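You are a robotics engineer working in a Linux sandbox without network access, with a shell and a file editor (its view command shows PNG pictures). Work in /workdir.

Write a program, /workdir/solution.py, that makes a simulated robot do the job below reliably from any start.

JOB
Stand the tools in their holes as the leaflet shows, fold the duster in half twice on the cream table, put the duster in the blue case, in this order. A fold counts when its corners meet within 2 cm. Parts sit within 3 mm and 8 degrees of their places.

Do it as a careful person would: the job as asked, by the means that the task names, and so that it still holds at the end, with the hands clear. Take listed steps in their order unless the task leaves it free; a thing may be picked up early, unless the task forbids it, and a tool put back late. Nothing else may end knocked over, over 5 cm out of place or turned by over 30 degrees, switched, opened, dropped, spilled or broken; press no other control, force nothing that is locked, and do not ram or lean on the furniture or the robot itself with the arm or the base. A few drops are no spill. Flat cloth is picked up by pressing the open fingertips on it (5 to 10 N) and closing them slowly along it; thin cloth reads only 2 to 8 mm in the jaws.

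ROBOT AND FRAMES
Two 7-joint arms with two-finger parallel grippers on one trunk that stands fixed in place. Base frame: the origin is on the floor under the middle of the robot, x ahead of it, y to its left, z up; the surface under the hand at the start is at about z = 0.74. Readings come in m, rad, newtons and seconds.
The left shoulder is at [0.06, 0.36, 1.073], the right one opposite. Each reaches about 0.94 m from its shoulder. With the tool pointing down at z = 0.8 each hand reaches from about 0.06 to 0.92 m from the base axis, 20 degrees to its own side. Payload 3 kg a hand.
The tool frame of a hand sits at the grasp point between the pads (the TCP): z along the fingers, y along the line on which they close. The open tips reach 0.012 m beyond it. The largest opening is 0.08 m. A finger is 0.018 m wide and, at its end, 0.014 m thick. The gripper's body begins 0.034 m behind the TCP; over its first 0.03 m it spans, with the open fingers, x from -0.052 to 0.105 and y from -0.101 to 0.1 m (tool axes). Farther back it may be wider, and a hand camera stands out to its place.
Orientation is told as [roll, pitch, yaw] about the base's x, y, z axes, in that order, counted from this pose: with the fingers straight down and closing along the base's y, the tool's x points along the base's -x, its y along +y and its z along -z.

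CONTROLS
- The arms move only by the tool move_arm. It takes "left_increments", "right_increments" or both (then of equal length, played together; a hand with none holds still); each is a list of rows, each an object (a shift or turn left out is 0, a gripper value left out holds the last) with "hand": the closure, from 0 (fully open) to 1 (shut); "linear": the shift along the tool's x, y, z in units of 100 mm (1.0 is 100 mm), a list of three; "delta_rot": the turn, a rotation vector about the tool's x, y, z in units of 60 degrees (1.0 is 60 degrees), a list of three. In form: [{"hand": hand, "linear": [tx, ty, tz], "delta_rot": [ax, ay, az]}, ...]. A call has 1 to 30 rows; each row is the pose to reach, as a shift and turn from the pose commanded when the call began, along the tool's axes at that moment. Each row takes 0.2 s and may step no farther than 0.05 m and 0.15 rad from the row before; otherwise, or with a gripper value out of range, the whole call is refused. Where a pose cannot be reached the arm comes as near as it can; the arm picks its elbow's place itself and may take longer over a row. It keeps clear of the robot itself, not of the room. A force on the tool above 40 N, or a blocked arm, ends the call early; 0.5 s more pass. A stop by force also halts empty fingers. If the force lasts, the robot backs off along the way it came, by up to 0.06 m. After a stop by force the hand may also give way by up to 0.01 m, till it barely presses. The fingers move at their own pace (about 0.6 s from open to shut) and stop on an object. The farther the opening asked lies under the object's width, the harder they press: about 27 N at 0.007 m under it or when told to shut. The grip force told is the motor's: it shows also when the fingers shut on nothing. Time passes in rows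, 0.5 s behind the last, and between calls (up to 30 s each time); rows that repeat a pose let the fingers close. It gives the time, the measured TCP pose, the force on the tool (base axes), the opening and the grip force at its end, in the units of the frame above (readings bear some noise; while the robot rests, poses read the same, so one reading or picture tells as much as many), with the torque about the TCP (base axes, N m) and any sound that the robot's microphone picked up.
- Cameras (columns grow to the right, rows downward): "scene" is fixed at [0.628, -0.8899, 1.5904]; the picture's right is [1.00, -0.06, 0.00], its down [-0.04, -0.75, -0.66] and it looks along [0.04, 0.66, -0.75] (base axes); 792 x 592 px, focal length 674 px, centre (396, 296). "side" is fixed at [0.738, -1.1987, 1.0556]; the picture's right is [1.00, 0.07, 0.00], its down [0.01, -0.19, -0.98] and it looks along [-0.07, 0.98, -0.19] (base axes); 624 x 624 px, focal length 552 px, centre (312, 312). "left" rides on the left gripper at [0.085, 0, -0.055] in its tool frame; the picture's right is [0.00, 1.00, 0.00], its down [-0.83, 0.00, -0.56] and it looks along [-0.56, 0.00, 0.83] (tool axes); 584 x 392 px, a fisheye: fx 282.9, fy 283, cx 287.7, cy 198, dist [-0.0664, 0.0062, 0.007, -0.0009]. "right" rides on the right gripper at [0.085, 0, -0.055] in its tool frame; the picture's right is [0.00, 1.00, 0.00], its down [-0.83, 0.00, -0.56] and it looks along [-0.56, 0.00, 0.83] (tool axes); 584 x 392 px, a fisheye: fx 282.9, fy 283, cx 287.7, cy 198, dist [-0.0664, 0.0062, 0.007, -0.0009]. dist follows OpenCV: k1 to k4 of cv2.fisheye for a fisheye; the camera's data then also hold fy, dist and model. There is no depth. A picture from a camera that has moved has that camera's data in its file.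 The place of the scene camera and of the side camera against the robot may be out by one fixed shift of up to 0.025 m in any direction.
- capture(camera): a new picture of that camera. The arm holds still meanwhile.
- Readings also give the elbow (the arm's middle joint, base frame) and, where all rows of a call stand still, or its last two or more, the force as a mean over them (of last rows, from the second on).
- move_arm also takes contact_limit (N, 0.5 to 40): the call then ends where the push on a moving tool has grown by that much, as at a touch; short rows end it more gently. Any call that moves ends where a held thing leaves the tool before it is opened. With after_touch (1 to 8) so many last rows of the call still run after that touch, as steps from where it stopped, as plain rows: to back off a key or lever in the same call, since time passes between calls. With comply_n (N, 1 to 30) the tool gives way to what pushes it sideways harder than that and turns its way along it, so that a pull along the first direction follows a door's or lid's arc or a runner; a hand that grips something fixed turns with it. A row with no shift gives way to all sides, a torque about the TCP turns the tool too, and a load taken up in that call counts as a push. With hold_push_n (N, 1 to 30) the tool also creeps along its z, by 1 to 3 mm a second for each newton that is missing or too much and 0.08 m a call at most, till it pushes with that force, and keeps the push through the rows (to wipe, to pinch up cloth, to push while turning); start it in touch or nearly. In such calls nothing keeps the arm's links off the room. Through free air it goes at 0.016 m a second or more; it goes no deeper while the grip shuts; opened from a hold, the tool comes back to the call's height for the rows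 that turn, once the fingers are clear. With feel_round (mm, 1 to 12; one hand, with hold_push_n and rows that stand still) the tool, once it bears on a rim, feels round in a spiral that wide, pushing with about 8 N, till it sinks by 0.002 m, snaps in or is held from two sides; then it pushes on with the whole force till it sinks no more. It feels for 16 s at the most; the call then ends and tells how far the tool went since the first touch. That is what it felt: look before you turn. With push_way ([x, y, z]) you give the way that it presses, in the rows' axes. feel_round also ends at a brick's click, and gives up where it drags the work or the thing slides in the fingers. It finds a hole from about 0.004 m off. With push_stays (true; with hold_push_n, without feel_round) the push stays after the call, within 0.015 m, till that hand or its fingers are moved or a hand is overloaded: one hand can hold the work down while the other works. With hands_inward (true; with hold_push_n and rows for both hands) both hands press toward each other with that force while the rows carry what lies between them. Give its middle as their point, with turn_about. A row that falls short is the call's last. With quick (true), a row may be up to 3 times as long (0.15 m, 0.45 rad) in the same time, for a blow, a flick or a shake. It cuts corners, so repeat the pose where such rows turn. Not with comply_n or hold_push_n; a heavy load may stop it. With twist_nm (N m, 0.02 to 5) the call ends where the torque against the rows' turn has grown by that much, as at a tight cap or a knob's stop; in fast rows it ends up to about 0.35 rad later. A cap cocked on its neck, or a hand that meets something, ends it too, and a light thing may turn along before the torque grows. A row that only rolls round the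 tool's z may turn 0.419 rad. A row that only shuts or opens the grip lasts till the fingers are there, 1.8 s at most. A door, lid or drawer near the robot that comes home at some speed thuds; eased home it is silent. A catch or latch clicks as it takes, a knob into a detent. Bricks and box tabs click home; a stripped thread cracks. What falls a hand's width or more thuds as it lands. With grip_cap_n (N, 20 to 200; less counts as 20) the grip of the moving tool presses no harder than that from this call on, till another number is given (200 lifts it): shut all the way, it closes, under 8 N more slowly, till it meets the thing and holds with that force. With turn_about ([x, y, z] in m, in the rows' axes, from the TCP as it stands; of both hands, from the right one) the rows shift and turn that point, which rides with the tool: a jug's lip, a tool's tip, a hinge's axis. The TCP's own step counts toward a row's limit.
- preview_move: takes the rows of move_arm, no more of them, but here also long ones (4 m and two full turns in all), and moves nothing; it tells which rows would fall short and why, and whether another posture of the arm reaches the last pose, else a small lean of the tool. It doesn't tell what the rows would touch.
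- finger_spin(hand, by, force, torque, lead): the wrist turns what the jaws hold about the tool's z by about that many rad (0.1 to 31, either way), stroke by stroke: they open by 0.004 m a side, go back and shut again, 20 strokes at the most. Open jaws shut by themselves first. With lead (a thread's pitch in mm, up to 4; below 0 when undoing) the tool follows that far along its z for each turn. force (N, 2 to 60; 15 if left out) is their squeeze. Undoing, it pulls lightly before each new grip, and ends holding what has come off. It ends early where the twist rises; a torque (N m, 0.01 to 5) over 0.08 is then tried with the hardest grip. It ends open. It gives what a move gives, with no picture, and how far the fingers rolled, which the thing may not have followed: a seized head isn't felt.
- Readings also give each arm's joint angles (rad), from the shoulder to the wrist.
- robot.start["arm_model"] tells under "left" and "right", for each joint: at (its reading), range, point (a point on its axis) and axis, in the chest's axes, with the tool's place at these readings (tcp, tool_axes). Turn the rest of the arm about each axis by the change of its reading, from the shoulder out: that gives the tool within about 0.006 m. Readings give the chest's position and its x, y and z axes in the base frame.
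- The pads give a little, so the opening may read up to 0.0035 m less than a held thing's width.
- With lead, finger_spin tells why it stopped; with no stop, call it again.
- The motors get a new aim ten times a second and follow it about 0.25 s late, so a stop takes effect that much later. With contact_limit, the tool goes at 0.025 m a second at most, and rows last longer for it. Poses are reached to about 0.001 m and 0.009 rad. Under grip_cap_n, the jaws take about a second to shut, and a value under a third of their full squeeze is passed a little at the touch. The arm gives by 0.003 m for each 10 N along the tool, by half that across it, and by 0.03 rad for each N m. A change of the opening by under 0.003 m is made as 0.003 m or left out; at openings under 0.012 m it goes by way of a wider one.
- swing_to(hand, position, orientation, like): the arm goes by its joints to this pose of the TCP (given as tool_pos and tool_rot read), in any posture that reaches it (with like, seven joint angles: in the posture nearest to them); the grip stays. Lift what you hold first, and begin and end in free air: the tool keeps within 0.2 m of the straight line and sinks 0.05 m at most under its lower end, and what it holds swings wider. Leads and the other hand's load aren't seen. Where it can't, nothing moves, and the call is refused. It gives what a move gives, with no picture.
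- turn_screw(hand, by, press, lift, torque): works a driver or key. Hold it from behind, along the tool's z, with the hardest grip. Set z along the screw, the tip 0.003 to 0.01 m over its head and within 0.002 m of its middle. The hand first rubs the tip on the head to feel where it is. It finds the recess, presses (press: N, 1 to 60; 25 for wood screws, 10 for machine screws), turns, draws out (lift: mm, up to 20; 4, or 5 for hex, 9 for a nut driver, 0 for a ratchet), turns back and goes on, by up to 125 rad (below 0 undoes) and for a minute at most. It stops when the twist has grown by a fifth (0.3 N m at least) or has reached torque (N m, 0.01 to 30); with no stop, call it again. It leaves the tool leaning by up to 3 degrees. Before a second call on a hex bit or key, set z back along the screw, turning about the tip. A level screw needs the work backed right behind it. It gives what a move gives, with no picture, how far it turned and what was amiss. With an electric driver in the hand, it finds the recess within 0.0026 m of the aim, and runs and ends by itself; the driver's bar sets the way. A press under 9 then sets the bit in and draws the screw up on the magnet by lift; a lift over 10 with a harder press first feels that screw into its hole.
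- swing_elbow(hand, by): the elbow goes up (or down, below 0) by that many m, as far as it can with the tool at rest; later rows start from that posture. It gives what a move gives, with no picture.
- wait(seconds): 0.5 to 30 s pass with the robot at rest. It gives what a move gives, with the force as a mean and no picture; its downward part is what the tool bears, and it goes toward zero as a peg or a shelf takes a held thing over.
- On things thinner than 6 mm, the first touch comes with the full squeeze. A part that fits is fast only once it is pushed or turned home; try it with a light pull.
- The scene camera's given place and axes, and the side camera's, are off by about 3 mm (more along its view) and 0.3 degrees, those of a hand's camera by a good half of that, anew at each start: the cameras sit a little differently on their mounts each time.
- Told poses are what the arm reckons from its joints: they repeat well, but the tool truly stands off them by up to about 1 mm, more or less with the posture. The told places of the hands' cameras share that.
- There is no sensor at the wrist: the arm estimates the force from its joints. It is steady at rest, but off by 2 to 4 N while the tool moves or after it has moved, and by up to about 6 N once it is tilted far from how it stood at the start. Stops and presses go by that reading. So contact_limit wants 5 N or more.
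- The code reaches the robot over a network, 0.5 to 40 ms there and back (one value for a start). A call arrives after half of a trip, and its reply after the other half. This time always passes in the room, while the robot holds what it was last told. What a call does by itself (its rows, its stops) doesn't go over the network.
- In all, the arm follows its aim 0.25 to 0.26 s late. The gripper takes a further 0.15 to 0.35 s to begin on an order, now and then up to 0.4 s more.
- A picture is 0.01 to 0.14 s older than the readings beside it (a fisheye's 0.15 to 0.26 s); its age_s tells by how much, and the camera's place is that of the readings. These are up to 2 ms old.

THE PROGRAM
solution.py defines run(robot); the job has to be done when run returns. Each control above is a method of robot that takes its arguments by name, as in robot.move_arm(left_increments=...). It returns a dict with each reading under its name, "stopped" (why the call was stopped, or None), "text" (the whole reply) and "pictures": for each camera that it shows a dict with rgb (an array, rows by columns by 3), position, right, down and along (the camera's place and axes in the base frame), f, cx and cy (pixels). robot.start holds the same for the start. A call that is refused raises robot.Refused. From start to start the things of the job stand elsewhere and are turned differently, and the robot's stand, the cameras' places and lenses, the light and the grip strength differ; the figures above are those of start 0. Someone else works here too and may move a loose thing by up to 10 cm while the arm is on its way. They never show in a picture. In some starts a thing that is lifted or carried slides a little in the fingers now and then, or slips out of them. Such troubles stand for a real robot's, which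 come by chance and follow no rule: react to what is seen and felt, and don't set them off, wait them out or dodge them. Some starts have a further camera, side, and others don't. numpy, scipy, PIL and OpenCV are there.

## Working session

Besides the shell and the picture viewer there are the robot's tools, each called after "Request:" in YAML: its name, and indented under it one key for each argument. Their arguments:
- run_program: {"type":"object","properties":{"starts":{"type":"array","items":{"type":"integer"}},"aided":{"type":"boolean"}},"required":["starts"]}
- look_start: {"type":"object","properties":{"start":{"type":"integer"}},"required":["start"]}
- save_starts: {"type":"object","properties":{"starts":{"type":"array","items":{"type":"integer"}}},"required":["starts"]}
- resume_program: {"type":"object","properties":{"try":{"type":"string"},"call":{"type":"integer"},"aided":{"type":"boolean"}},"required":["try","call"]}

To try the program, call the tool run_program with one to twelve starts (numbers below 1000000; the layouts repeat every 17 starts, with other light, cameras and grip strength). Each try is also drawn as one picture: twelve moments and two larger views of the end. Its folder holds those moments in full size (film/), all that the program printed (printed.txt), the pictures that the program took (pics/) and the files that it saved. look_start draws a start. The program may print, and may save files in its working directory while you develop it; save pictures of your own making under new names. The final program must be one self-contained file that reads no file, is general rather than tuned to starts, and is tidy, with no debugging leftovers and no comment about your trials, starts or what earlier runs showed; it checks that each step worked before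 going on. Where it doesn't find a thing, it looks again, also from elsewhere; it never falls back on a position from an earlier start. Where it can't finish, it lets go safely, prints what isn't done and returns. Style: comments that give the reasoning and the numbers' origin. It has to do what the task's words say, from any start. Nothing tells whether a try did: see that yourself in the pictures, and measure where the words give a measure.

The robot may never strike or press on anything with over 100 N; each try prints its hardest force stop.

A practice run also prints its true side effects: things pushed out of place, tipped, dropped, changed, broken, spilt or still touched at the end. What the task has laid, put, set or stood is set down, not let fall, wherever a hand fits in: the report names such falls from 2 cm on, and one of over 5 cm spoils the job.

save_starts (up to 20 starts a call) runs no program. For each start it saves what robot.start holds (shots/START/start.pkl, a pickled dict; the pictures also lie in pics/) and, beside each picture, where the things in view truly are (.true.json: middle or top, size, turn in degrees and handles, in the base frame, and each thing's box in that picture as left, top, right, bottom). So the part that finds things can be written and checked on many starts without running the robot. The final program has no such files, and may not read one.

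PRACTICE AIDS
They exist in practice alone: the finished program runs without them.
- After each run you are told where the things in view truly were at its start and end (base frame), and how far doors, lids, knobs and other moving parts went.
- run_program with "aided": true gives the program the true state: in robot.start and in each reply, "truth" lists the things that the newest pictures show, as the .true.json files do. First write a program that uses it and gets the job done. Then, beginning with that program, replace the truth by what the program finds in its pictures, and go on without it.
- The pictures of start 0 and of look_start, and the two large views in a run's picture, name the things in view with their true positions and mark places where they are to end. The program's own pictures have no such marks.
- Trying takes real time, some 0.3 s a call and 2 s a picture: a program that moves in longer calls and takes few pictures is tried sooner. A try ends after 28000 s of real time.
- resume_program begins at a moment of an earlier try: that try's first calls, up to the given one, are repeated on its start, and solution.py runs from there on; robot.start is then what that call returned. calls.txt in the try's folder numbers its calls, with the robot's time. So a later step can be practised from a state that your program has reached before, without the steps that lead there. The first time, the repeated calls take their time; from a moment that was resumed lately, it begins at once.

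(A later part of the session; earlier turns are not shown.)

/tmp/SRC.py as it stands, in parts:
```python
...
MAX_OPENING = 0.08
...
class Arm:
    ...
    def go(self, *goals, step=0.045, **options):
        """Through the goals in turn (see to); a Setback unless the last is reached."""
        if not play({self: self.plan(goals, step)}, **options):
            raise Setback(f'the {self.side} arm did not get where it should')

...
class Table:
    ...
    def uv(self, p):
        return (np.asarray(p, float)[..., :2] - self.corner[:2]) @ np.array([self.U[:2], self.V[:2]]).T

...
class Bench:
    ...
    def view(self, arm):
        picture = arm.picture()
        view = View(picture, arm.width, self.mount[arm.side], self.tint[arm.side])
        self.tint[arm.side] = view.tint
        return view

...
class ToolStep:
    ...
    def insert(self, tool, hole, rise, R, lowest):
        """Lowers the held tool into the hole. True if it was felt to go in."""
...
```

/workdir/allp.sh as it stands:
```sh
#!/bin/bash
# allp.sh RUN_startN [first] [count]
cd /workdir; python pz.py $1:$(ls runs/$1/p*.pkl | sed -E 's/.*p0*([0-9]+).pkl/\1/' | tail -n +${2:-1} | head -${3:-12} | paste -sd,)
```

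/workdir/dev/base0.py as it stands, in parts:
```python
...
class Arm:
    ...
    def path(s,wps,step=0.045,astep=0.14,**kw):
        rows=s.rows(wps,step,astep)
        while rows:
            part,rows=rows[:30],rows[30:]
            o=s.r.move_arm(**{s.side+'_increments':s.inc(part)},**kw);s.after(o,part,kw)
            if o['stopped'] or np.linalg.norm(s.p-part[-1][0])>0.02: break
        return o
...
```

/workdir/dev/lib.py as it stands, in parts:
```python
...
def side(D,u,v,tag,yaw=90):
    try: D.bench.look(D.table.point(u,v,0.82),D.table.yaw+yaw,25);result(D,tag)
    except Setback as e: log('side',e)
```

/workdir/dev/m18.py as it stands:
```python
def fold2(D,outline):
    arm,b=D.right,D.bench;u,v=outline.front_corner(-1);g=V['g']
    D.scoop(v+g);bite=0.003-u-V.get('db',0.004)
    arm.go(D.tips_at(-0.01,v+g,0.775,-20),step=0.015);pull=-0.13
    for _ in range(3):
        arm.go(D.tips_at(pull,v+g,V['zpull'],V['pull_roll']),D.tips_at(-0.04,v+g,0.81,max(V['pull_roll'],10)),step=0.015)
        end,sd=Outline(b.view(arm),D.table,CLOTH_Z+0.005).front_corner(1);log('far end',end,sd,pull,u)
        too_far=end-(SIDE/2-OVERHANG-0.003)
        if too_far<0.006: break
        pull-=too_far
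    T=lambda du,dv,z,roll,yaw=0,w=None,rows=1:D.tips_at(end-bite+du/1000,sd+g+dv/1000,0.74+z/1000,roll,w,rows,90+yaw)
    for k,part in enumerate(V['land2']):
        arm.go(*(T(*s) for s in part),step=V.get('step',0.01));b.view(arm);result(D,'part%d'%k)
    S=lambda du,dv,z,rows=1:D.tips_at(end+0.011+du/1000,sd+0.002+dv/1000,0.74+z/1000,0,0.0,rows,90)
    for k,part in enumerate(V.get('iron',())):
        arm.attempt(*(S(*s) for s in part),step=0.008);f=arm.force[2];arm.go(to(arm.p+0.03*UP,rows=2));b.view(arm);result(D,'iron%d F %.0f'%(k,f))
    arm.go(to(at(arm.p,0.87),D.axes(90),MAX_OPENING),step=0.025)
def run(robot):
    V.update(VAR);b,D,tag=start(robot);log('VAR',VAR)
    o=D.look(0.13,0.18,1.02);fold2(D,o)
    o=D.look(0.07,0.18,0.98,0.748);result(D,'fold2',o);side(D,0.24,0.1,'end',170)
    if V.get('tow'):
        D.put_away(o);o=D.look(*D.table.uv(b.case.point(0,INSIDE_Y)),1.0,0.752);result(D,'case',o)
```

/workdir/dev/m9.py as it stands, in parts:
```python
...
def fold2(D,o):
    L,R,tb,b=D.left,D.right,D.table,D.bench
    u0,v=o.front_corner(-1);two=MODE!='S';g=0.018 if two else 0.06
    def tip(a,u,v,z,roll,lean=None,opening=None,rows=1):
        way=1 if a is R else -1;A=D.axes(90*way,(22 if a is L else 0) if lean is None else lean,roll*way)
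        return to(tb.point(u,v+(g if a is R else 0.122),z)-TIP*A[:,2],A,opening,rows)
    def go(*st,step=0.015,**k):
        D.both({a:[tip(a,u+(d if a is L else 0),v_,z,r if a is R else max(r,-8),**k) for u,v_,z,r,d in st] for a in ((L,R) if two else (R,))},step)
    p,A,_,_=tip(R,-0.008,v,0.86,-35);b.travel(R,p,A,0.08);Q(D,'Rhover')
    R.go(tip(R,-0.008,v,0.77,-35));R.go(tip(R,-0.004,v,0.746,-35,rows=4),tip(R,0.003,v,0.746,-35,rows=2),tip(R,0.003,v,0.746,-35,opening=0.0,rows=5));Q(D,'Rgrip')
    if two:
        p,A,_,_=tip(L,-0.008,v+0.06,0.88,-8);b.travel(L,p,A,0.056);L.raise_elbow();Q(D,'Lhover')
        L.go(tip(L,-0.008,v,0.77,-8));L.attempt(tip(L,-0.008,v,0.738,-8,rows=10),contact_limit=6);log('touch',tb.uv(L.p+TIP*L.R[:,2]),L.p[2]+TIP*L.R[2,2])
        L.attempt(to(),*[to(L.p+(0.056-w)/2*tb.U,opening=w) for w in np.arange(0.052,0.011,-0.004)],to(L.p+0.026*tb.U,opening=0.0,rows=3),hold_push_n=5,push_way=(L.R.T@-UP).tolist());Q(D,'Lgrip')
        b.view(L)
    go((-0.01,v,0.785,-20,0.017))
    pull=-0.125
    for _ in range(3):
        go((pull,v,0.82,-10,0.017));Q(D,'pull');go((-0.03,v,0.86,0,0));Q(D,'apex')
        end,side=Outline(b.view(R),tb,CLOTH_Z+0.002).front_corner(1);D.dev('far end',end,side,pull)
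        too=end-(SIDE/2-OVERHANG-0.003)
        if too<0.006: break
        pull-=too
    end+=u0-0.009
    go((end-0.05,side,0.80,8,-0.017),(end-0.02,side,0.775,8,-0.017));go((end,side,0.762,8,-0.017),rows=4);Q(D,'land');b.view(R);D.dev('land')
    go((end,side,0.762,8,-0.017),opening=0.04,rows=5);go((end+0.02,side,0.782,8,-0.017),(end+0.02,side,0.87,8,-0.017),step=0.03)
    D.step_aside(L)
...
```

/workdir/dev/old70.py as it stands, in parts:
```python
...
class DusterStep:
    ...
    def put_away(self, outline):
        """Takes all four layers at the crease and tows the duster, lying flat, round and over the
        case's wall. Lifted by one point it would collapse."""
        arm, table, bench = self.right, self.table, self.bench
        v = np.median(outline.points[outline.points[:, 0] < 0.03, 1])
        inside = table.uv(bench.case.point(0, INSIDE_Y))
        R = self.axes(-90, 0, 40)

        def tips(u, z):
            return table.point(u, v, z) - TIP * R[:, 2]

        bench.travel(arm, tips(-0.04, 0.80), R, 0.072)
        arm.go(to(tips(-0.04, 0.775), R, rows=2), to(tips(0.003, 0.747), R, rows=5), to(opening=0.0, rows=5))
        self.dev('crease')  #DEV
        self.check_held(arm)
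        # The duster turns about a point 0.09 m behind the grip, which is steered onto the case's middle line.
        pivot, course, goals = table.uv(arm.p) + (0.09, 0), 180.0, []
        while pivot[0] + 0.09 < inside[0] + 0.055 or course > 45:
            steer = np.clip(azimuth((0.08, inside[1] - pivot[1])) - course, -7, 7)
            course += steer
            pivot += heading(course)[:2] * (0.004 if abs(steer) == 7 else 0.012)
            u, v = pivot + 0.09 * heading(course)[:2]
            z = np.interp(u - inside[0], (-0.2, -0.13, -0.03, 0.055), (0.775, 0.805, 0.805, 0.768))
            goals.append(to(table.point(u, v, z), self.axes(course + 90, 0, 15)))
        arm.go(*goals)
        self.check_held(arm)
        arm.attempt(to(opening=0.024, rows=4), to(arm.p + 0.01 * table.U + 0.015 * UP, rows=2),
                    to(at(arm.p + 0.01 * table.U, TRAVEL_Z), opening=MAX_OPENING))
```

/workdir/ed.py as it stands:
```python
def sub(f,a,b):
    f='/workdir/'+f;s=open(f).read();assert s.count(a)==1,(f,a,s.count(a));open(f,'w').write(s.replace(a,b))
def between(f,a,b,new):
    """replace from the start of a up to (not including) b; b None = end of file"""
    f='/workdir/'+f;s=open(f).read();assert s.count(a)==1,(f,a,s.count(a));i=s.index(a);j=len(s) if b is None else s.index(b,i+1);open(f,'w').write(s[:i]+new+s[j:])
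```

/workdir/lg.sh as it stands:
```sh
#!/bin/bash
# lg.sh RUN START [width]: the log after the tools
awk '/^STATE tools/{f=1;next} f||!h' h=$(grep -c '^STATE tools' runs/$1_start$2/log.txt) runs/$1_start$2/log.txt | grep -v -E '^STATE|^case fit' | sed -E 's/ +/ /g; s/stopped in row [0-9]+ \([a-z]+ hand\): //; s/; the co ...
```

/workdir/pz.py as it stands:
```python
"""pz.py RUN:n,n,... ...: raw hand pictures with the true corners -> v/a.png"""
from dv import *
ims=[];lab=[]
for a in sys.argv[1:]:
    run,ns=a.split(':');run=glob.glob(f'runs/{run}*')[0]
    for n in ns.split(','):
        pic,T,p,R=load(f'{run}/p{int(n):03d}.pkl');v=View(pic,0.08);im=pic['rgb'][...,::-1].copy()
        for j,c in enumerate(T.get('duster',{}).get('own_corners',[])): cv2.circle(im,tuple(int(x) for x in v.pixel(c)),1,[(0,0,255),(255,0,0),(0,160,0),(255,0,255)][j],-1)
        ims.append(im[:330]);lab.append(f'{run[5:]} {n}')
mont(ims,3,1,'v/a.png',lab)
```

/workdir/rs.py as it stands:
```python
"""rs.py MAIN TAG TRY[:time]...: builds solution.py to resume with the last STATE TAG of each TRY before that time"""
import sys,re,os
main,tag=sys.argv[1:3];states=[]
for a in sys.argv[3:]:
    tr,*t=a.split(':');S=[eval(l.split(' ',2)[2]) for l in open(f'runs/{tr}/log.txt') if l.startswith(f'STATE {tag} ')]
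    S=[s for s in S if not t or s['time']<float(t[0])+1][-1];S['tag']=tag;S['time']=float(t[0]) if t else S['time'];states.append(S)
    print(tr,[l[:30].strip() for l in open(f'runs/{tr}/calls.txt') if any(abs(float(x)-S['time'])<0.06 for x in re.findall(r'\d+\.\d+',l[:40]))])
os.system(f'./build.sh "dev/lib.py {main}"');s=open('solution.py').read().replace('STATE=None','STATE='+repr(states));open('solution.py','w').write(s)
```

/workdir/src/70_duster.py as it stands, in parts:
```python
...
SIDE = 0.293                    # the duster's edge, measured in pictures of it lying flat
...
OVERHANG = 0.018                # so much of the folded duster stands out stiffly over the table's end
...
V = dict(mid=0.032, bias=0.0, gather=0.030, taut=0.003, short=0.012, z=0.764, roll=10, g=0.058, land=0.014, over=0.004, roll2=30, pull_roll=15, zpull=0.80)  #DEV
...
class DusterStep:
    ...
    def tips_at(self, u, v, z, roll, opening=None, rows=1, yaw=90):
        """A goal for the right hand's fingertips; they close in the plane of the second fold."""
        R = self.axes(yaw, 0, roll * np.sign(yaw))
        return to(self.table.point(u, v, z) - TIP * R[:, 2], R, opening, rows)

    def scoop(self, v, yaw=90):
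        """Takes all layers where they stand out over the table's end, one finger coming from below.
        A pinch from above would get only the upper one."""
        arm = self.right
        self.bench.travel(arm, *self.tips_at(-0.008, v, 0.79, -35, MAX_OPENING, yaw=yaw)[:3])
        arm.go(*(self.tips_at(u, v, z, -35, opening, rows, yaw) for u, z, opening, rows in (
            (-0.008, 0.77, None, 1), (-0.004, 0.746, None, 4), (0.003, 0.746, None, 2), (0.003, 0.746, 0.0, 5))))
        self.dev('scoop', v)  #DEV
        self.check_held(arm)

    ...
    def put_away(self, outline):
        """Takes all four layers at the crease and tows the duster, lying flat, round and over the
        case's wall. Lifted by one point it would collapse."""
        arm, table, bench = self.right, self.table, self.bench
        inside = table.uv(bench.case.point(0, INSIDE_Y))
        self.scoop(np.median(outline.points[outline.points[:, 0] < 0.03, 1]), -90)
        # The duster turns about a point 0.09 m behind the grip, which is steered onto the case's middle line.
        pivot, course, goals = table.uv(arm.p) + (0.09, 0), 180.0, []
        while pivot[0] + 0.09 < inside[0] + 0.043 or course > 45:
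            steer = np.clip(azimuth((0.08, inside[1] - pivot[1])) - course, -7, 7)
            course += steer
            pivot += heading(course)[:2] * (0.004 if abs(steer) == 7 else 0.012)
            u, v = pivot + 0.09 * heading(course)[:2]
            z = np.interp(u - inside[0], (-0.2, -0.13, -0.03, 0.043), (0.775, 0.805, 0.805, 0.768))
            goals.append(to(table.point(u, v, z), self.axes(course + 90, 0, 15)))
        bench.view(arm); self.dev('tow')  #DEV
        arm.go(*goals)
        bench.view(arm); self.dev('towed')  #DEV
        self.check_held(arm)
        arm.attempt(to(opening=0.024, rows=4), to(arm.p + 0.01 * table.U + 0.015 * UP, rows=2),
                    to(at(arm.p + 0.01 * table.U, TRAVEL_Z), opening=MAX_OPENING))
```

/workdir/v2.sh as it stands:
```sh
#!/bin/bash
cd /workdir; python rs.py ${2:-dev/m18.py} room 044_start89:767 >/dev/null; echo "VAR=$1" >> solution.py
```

View /workdir/v/a.png

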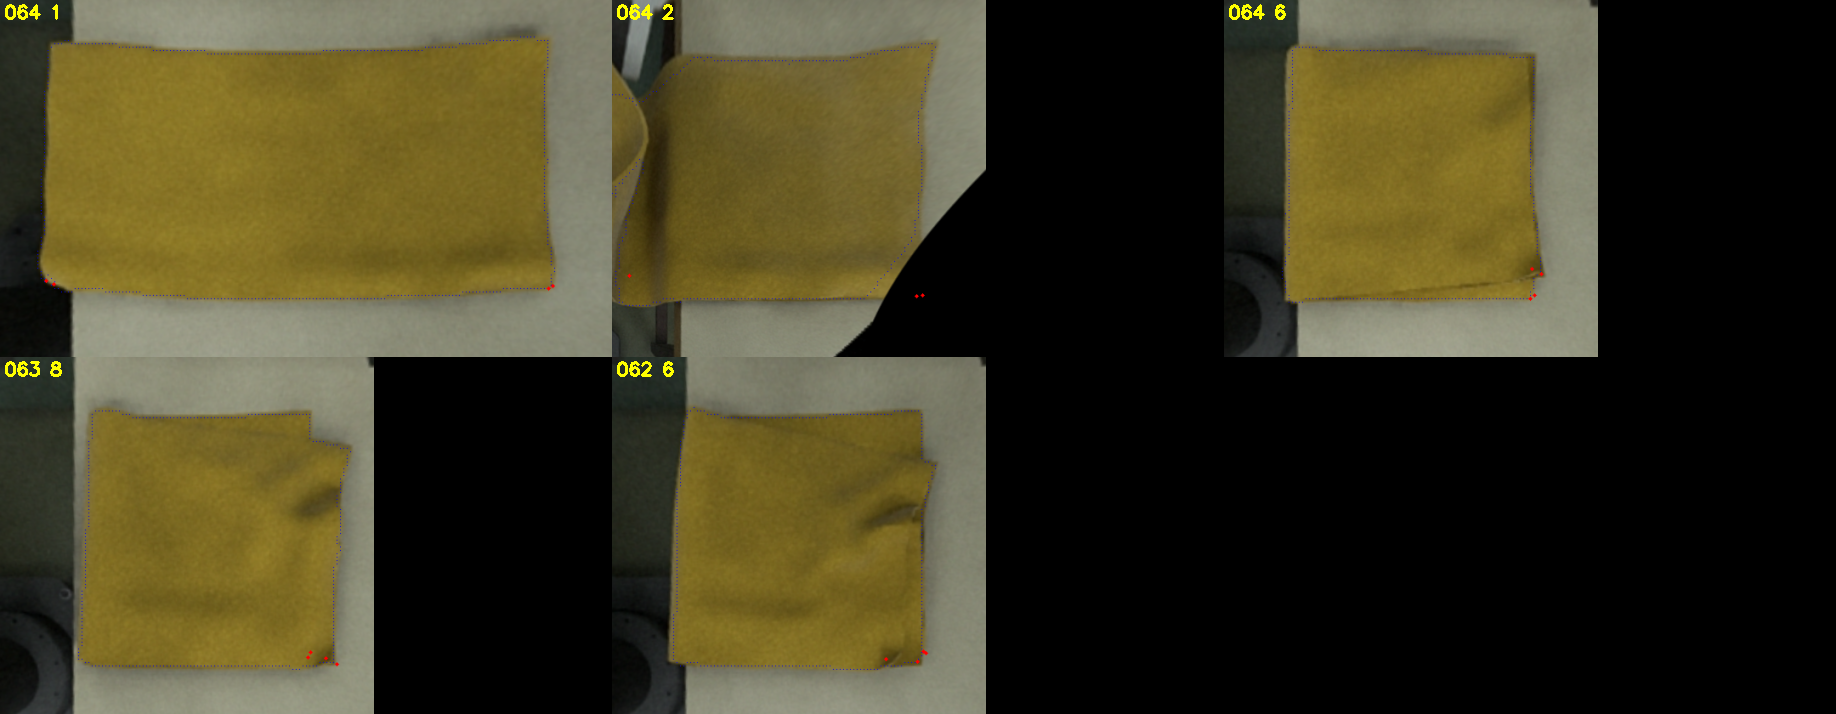

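```bash
cd /workdir; python - <<'E'
import sys; sys.path.insert(0,'/workdir')
from ed import *
f='dev/m18.py'
sub(f,"D.tips_at(-0.04,v+g,0.81,max(V['pull_roll'],10)),step=0.015)","D.tips_at(-0.04,v+g,0.81,15),D.tips_at(0.015,v+g,0.825,15),step=0.015)")
sub(f,"CLOTH_Z+0.005","CLOTH_Z+0.002")
sub(f,"pull=-0.13","pull=-0.138")
sub(f,"too_far=end-(SIDE/2-OVERHANG-0.003)","too_far=end-0.130")
sub(f,"if too_far<0.006","if too_far<0.004")
sub(f,"end-bite+du/1000","end-0.011-bite+du/1000")
sub(f,"end+0.011+du/1000","end+du/1000")
sub(f,"sd+g+dv/1000","sd+g+dv/1000")
sub('src/70_duster.py',"inside[0] + 0.043 or","inside[0] + 0.055 or")
sub('src/70_duster.py',"(-0.2, -0.13, -0.03, 0.043)","(-0.2, -0.13, -0.02, 0.055)")
E
./v2.sh 'dict(tow=1,land2=[[(-40,-3,65,35),(2,-3,40,35),(0,-3,20,28,0,None,5),(0,-3,20,25,0,0.024,4),(24,-3,18,22,0,None,4),(28,-3,35,15)]],iron=[[(-70,20,40),(-60,15,11),(10,8,10)]])'
```

```text
(no output)
```

Request:
resume_program:
  try: "058_start89"
  call: 347
  aided: true

```text
start 89: the program ran to its end; ended at 850 s after 40 calls; force stops 0; side effects: none; picture: runs/065_start89/film.png
truly, at the start (base frame, m): blue case middle [0.447, -0.242, 0.753], turned -46.0 degrees; oiler middle [0.524, -0.049, 0.784], turned -44.0 degrees; drill chuck middle [0.635, -0.088, 0.766], turned 68.0 degrees; brass arbor middle [0.616, -0.138, 0.773], turned -44.0 degrees; chip brush middle [0.499, -0.025, 0.787], turned -44.0 degrees; marking crayon middle [0.595, -0.117, 0.781], turned -44.0 degrees; tommy bar middle [0.548, -0.073, 0.778], turned -44.0 degrees; duster middle [0.62, -0.355, 0.755], its own corners [[0.659, -0.246, 0.741], [0.687, -0.33, 0.741], [0.621, -0.457, 0.741], [0.51, -0.356, 0.741]], 33% lying open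; cream table top [0.923, -0.47, 0.74], turned -45.0 degrees; blue case inside top [0.43, -0.258, 0.744], turned -46.0 degrees; tool block middle [0.558, -0.082, 0.749], turned -44.0 degrees
truly, at the end (base frame, m): blue case middle [0.658, -0.457, 0.753], turned -43.0 degrees; oiler middle [0.667, -0.338, 0.784], turned -91.0 degrees; drill chuck middle [0.693, -0.362, 0.772], turned -17.0 degrees; brass arbor middle [0.717, -0.385, 0.773], turned -60.0 degrees; chip brush middle [0.739, -0.406, 0.787], turned -11.0 degrees; marking crayon middle [0.759, -0.424, 0.781], turned 12.0 degrees; tommy bar middle [0.778, -0.444, 0.778], turned 66.0 degrees; duster middle [0.655, -0.485, 0.749], its own corners [[0.666, -0.389, 0.754], [0.669, -0.398, 0.762], [0.637, -0.382, 0.747], [0.65, -0.389, 0.746]], 27% lying open; cream table top [0.923, -0.47, 0.74], turned -45.0 degrees; blue case inside top [0.642, -0.474, 0.744], turned -43.0 degrees; blue work t-shirt middle [0.933, -0.569, 0.784], its own corners (two of the hem, then the upper outer ends) [[0.873, -0.64, 0.743], [0.928, -0.549, 0.742], [0.964, -0.714, 0.752], [0.843, -0.575, 0.741]], the middle of its top edge [1.032, -0.515, 0.745], 12% lying open; leaflet middle [0.941, -0.218, 0.873], turned -50.0 degrees; tool block middle [0.563, -0.082, 0.749], turned -45.0 degrees
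```

```bash
cd /workdir; ./lg.sh 065 89 150 | grep -E 'RESULT|!|scoop|far end'; ./allp.sh 065_start89 2
```

```text
[775 p1] scoop 0.17700000000000018 [[-13, 125, 0], [-8, 123, -6], [285, 121, 2], [282, 120, 3]] w 0.0798 0.0028 elb 1.38 1.33
far end 0.13500000000000018 0.1130000000000002 -0.138 -0.016999999999999942
far end 0.12900000000000023 0.1130000000000002 -0.14300000000000018 -0.016999999999999942
RESULT part0 p4 t 794 [[124, 112, 2], [128, 115, 2], [123, 113, 16], [108, 115, 23]] max 29 xy 20
RESULT iron0 F -1 p5 t 801 [[124, 112, 2], [128, 115, 2], [124, 110, 13], [112, 113, 20]] max 24 xy 16
RESULT fold2 p6 t 805 [[124, 112, 2], [128, 115, 2], [124, 110, 13], [112, 113, 20]] box [ 56. 184.] [146. 154.] fill 0.94 max 24 xy 16
RESULT end p7 t 810 [[124, 112, 2], [128, 115, 2], [124, 110, 13], [112, 113, 20]] max 24 xy 16
[820 p7] scoop 0.18200000000000024 [[124, 110, 13], [112, 113, 20], [128, 115, 2], [124, 112, 2]] w 0.0798 0.0062 elb 1.38 1.31
RESULT case p10 t 850 [[406, 191, 6], [391, 186, 7], [417, 202, 14], [425, 198, 22]] box [471. 123.] [156. 156.] fill 0.91 max 39 xy 36
```

View /workdir/v/a.png

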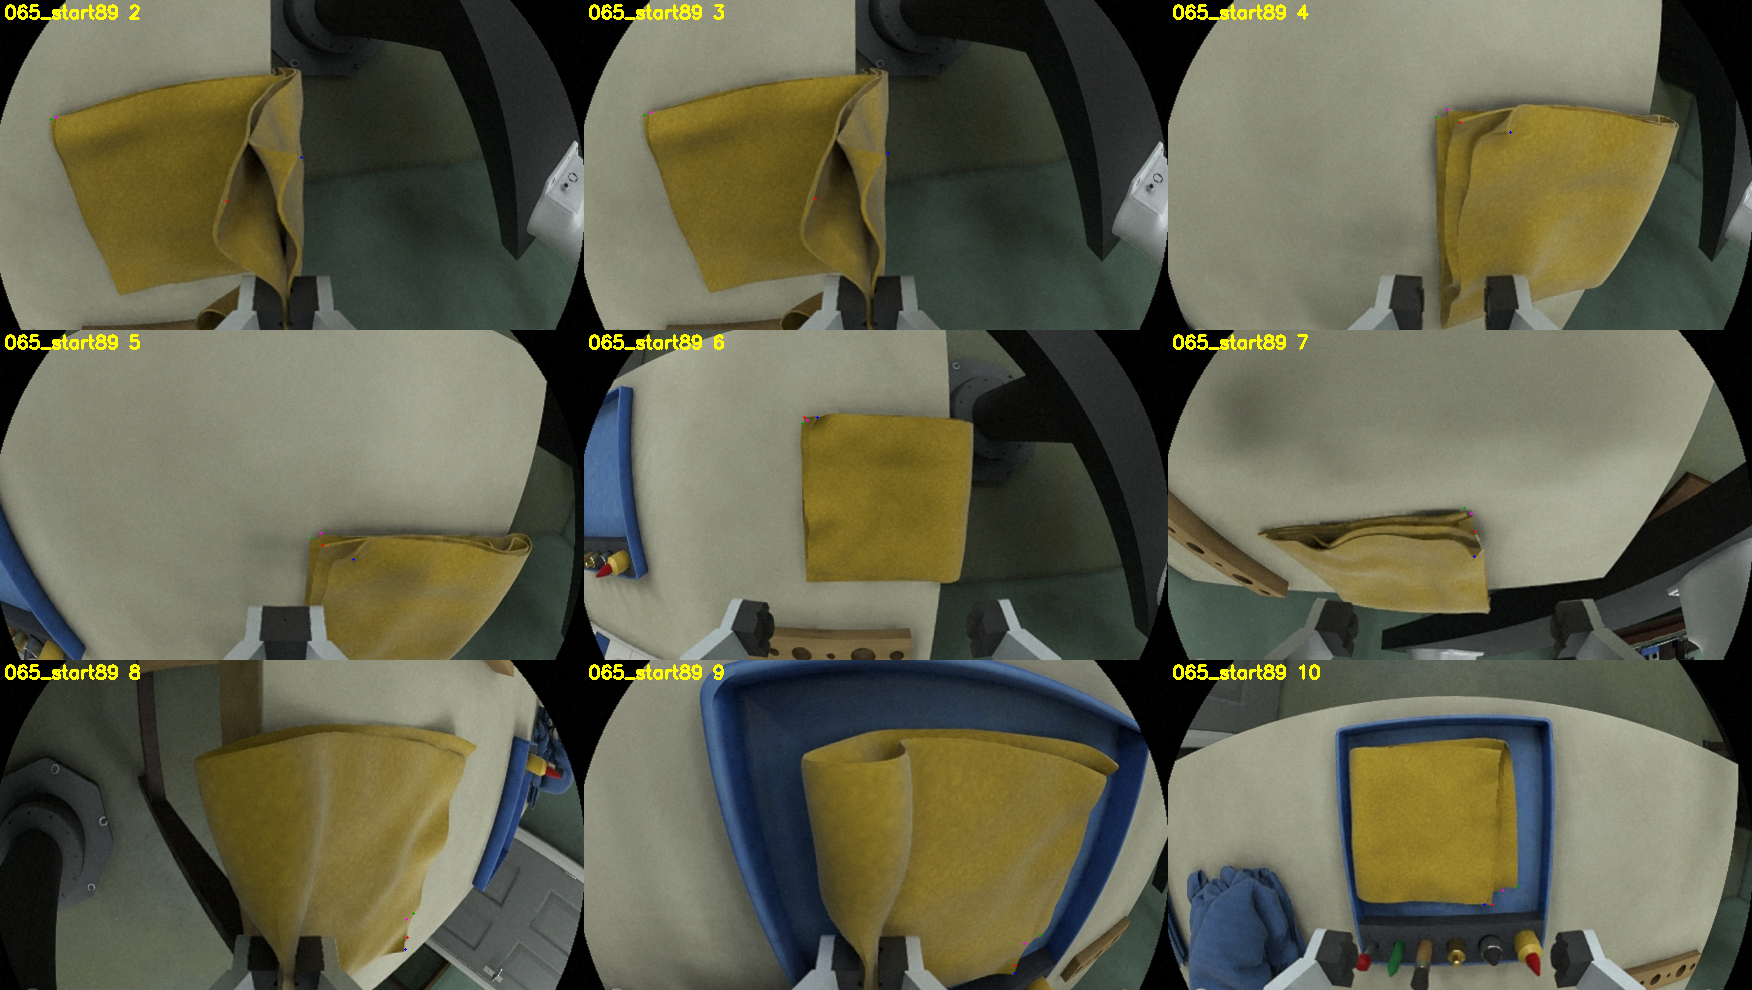

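```bash
cd /workdir
python - <<'E'
import sys; sys.path.insert(0,'/workdir')
from ed import *
f='src/70_duster.py'
sub(f,"def scoop(self, v, yaw=90):","def scoop(self, v, yaw=90, roll=-35):")
sub(f,"self.tips_at(-0.008, v, 0.79, -35, MAX_OPENING, yaw=yaw)","self.tips_at(-0.008, v, 0.79, -35, MAX_OPENING, yaw=yaw) if roll == -35 else self.tips_at(-0.05, v, 0.81, -35, 0.05, yaw=yaw)")
sub(f,"*self.tips_at(-0.008, v, 0.79, -35, MAX_OPENING, yaw=yaw) if roll == -35 else self.tips_at(-0.05, v, 0.81, -35, 0.05, yaw=yaw)[:3]","*(self.tips_at(-0.008, v, 0.79, -35, MAX_OPENING, yaw=yaw) if roll == -35 else self.tips_at(-0.05, v, 0.81, -35, 0.05, yaw=yaw))[:3]")
sub(f,"        arm.go(*(self.tips_at(u, v, z, -35, opening, rows, yaw) for u, z, opening, rows in (\n            (-0.008, 0.77, None, 1), (-0.004, 0.746, None, 4), (0.003, 0.746, None, 2), (0.003, 0.746, 0.0, 5))))\n",
"""        for part in ((((-0.008, 0.77, None, 1), (-0.004, 0.746, None, 4), (0.003, 0.746, None, 2), (0.003, 0.746, 0.0, 5)),) if roll == -35 else V['scoop']):
            arm.go(*(self.tips_at(u, v, z, roll, opening, rows, yaw) for u, z, opening, rows in part))
            V.get('film') and self.bench.view(arm)  #DEV
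""")
sub(f,"self.scoop(np.median(outline.points[outline.points[:, 0] < 0.03, 1]), -90)","self.scoop(np.median(outline.points[outline.points[:, 0] < 0.03, 1]) + V.get('sv', 0), -90, V.get('sroll', -35))\n        arm.go(self.tips_at(-0.01, self.table.uv(arm.p)[1], 0.77, -30, yaw=-90), step=0.01)")
sub(f,"inside[0] + 0.055 or","inside[0] + 0.04 or")
sub(f,"(-0.2, -0.13, -0.02, 0.055)","(-0.2, -0.13, -0.03, 0.04)")
sub('dev/m18.py',"pull=-0.138","pull=-0.141")
sub('dev/m18.py',"        D.put_away(o)","        V['film']=1;D.put_away(o)")
sub('dev/m18.py',";side(D,0.24,0.1,'end',170)","")
E
./v2.sh 'dict(tow=1,sroll=-65,sv=-0.01,scoop=[[(-0.045,0.742,None,1),(-0.002,0.742,None,5)],[(-0.002,0.742,0.015,6)],[(-0.002,0.742,0.0,3)]],land2=[[(-40,-2,65,35),(7,-2,40,35),(5,-2,20,28,0,None,5),(5,-2,20,25,0,0.024,4),(29,-2,18,22,0,None,4),(33,-2,35,15)]],iron=[[(-70,20,40),(-60,15,11),(15,8,10)]])'
```

```text
(no output)
```

Request:
resume_program:
  try: "058_start89"
  call: 347
  aided: true

```text
start 89: the program ran to its end; ended at 847 s after 43 calls; force stops 0; side effects: none; picture: runs/066_start89/film.png
truly, at the start (base frame, m): blue case middle [0.447, -0.242, 0.753], turned -46.0 degrees; oiler middle [0.524, -0.049, 0.784], turned -44.0 degrees; drill chuck middle [0.635, -0.088, 0.766], turned 68.0 degrees; brass arbor middle [0.616, -0.138, 0.773], turned -44.0 degrees; chip brush middle [0.499, -0.025, 0.787], turned -44.0 degrees; marking crayon middle [0.595, -0.117, 0.781], turned -44.0 degrees; tommy bar middle [0.548, -0.073, 0.778], turned -44.0 degrees; duster middle [0.62, -0.355, 0.755], its own corners [[0.659, -0.246, 0.741], [0.687, -0.33, 0.741], [0.621, -0.457, 0.741], [0.51, -0.356, 0.741]], 33% lying open; cream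 table top [0.923, -0.47, 0.74], turned -45.0 degrees; blue case inside top [0.43, -0.258, 0.744], turned -46.0 degrees; tool block middle [0.558, -0.082, 0.749], turned -44.0 degrees
truly, at the end (base frame, m): blue case middle [0.654, -0.451, 0.753], turned -44.0 degrees; oiler middle [0.665, -0.333, 0.784], turned -92.0 degrees; drill chuck middle [0.691, -0.357, 0.772], turned -18.0 degrees; brass arbor middle [0.715, -0.381, 0.773], turned -61.0 degrees; chip brush middle [0.736, -0.402, 0.787], turned -12.0 degrees; marking crayon middle [0.756, -0.42, 0.781], turned 10.0 degrees; tommy bar middle [0.775, -0.44, 0.778], turned 65.0 degrees; duster middle [0.63, -0.45, 0.754], its own corners [[0.625, -0.361, 0.753], [0.626, -0.37, 0.761], [0.625, -0.364, 0.745], [0.626, -0.362, 0.746]], 21% lying open; cream table top [0.923, -0.47, 0.74], turned -45.0 degrees; blue case inside top [0.638, -0.468, 0.744], turned -44.0 degrees; blue work t-shirt middle [0.933, -0.569, 0.784], its own corners (two of the hem, then the upper outer ends) [[0.873, -0.64, 0.743], [0.928, -0.549, 0.742], [0.964, -0.714, 0.752], [0.843, -0.575, 0.741]], the middle of its top edge [1.032, -0.515, 0.745], 12% lying open; leaflet middle [0.941, -0.218, 0.873], turned -50.0 degrees; tool block middle [0.559, -0.082, 0.749], turned -44.0 degrees
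```

```bash
cd /workdir; ./lg.sh 066 89 200 | grep -E 'RESULT|!|scoop|far end|swing'; ./allp.sh 066_start89 4
```

```text
VAR {'tow': 1, 'sroll': -65, 'sv': -0.01, 'scoop': [[(-0.045, 0.742, None, 1), (-0.002, 0.742, None, 5)], [(-0.002, 0.742, 0.015, 6)], [(-0.002, 0.742, 0.0, 3)]], 'land2': [[(-40, -2, 65, 35), (7, -2,
[775 p1] scoop 0.17700000000000018 [[-13, 125, 0], [-8, 123, -6], [285, 121, 2], [282, 120, 3]] w 0.0798 0.0025 elb 1.38 1.33
far end 0.1330000000000002 0.11300000000000023 -0.141 -0.016999999999999942
RESULT part0 p3 t 789 [[131, 115, 2], [132, 116, 2], [134, 115, 16], [118, 117, 23]] max 25 xy 16
RESULT iron0 F -0 p4 t 796 [[132, 116, 1], [130, 114, 2], [135, 114, 14], [121, 116, 21]] max 23 xy 14
RESULT fold2 p5 t 800 [[132, 116, 1], [130, 114, 2], [135, 114, 14], [121, 116, 21]] box [ 61. 184.] [148. 150.] fill 0.96 max 23 xy 14
[816 p8] scoop 0.17600000000000024 [[133, 114, 15], [118, 116, 21], [132, 116, 2], [130, 114, 2]] w 0.0798 0.0051 elb 1.38 1.25
RESULT case p11 t 847 [[370, 191, 5], [369, 193, 6], [368, 193, 13], [375, 187, 21]] box [436. 127.] [151. 137.] fill 0.83 max 17 xy 9
```

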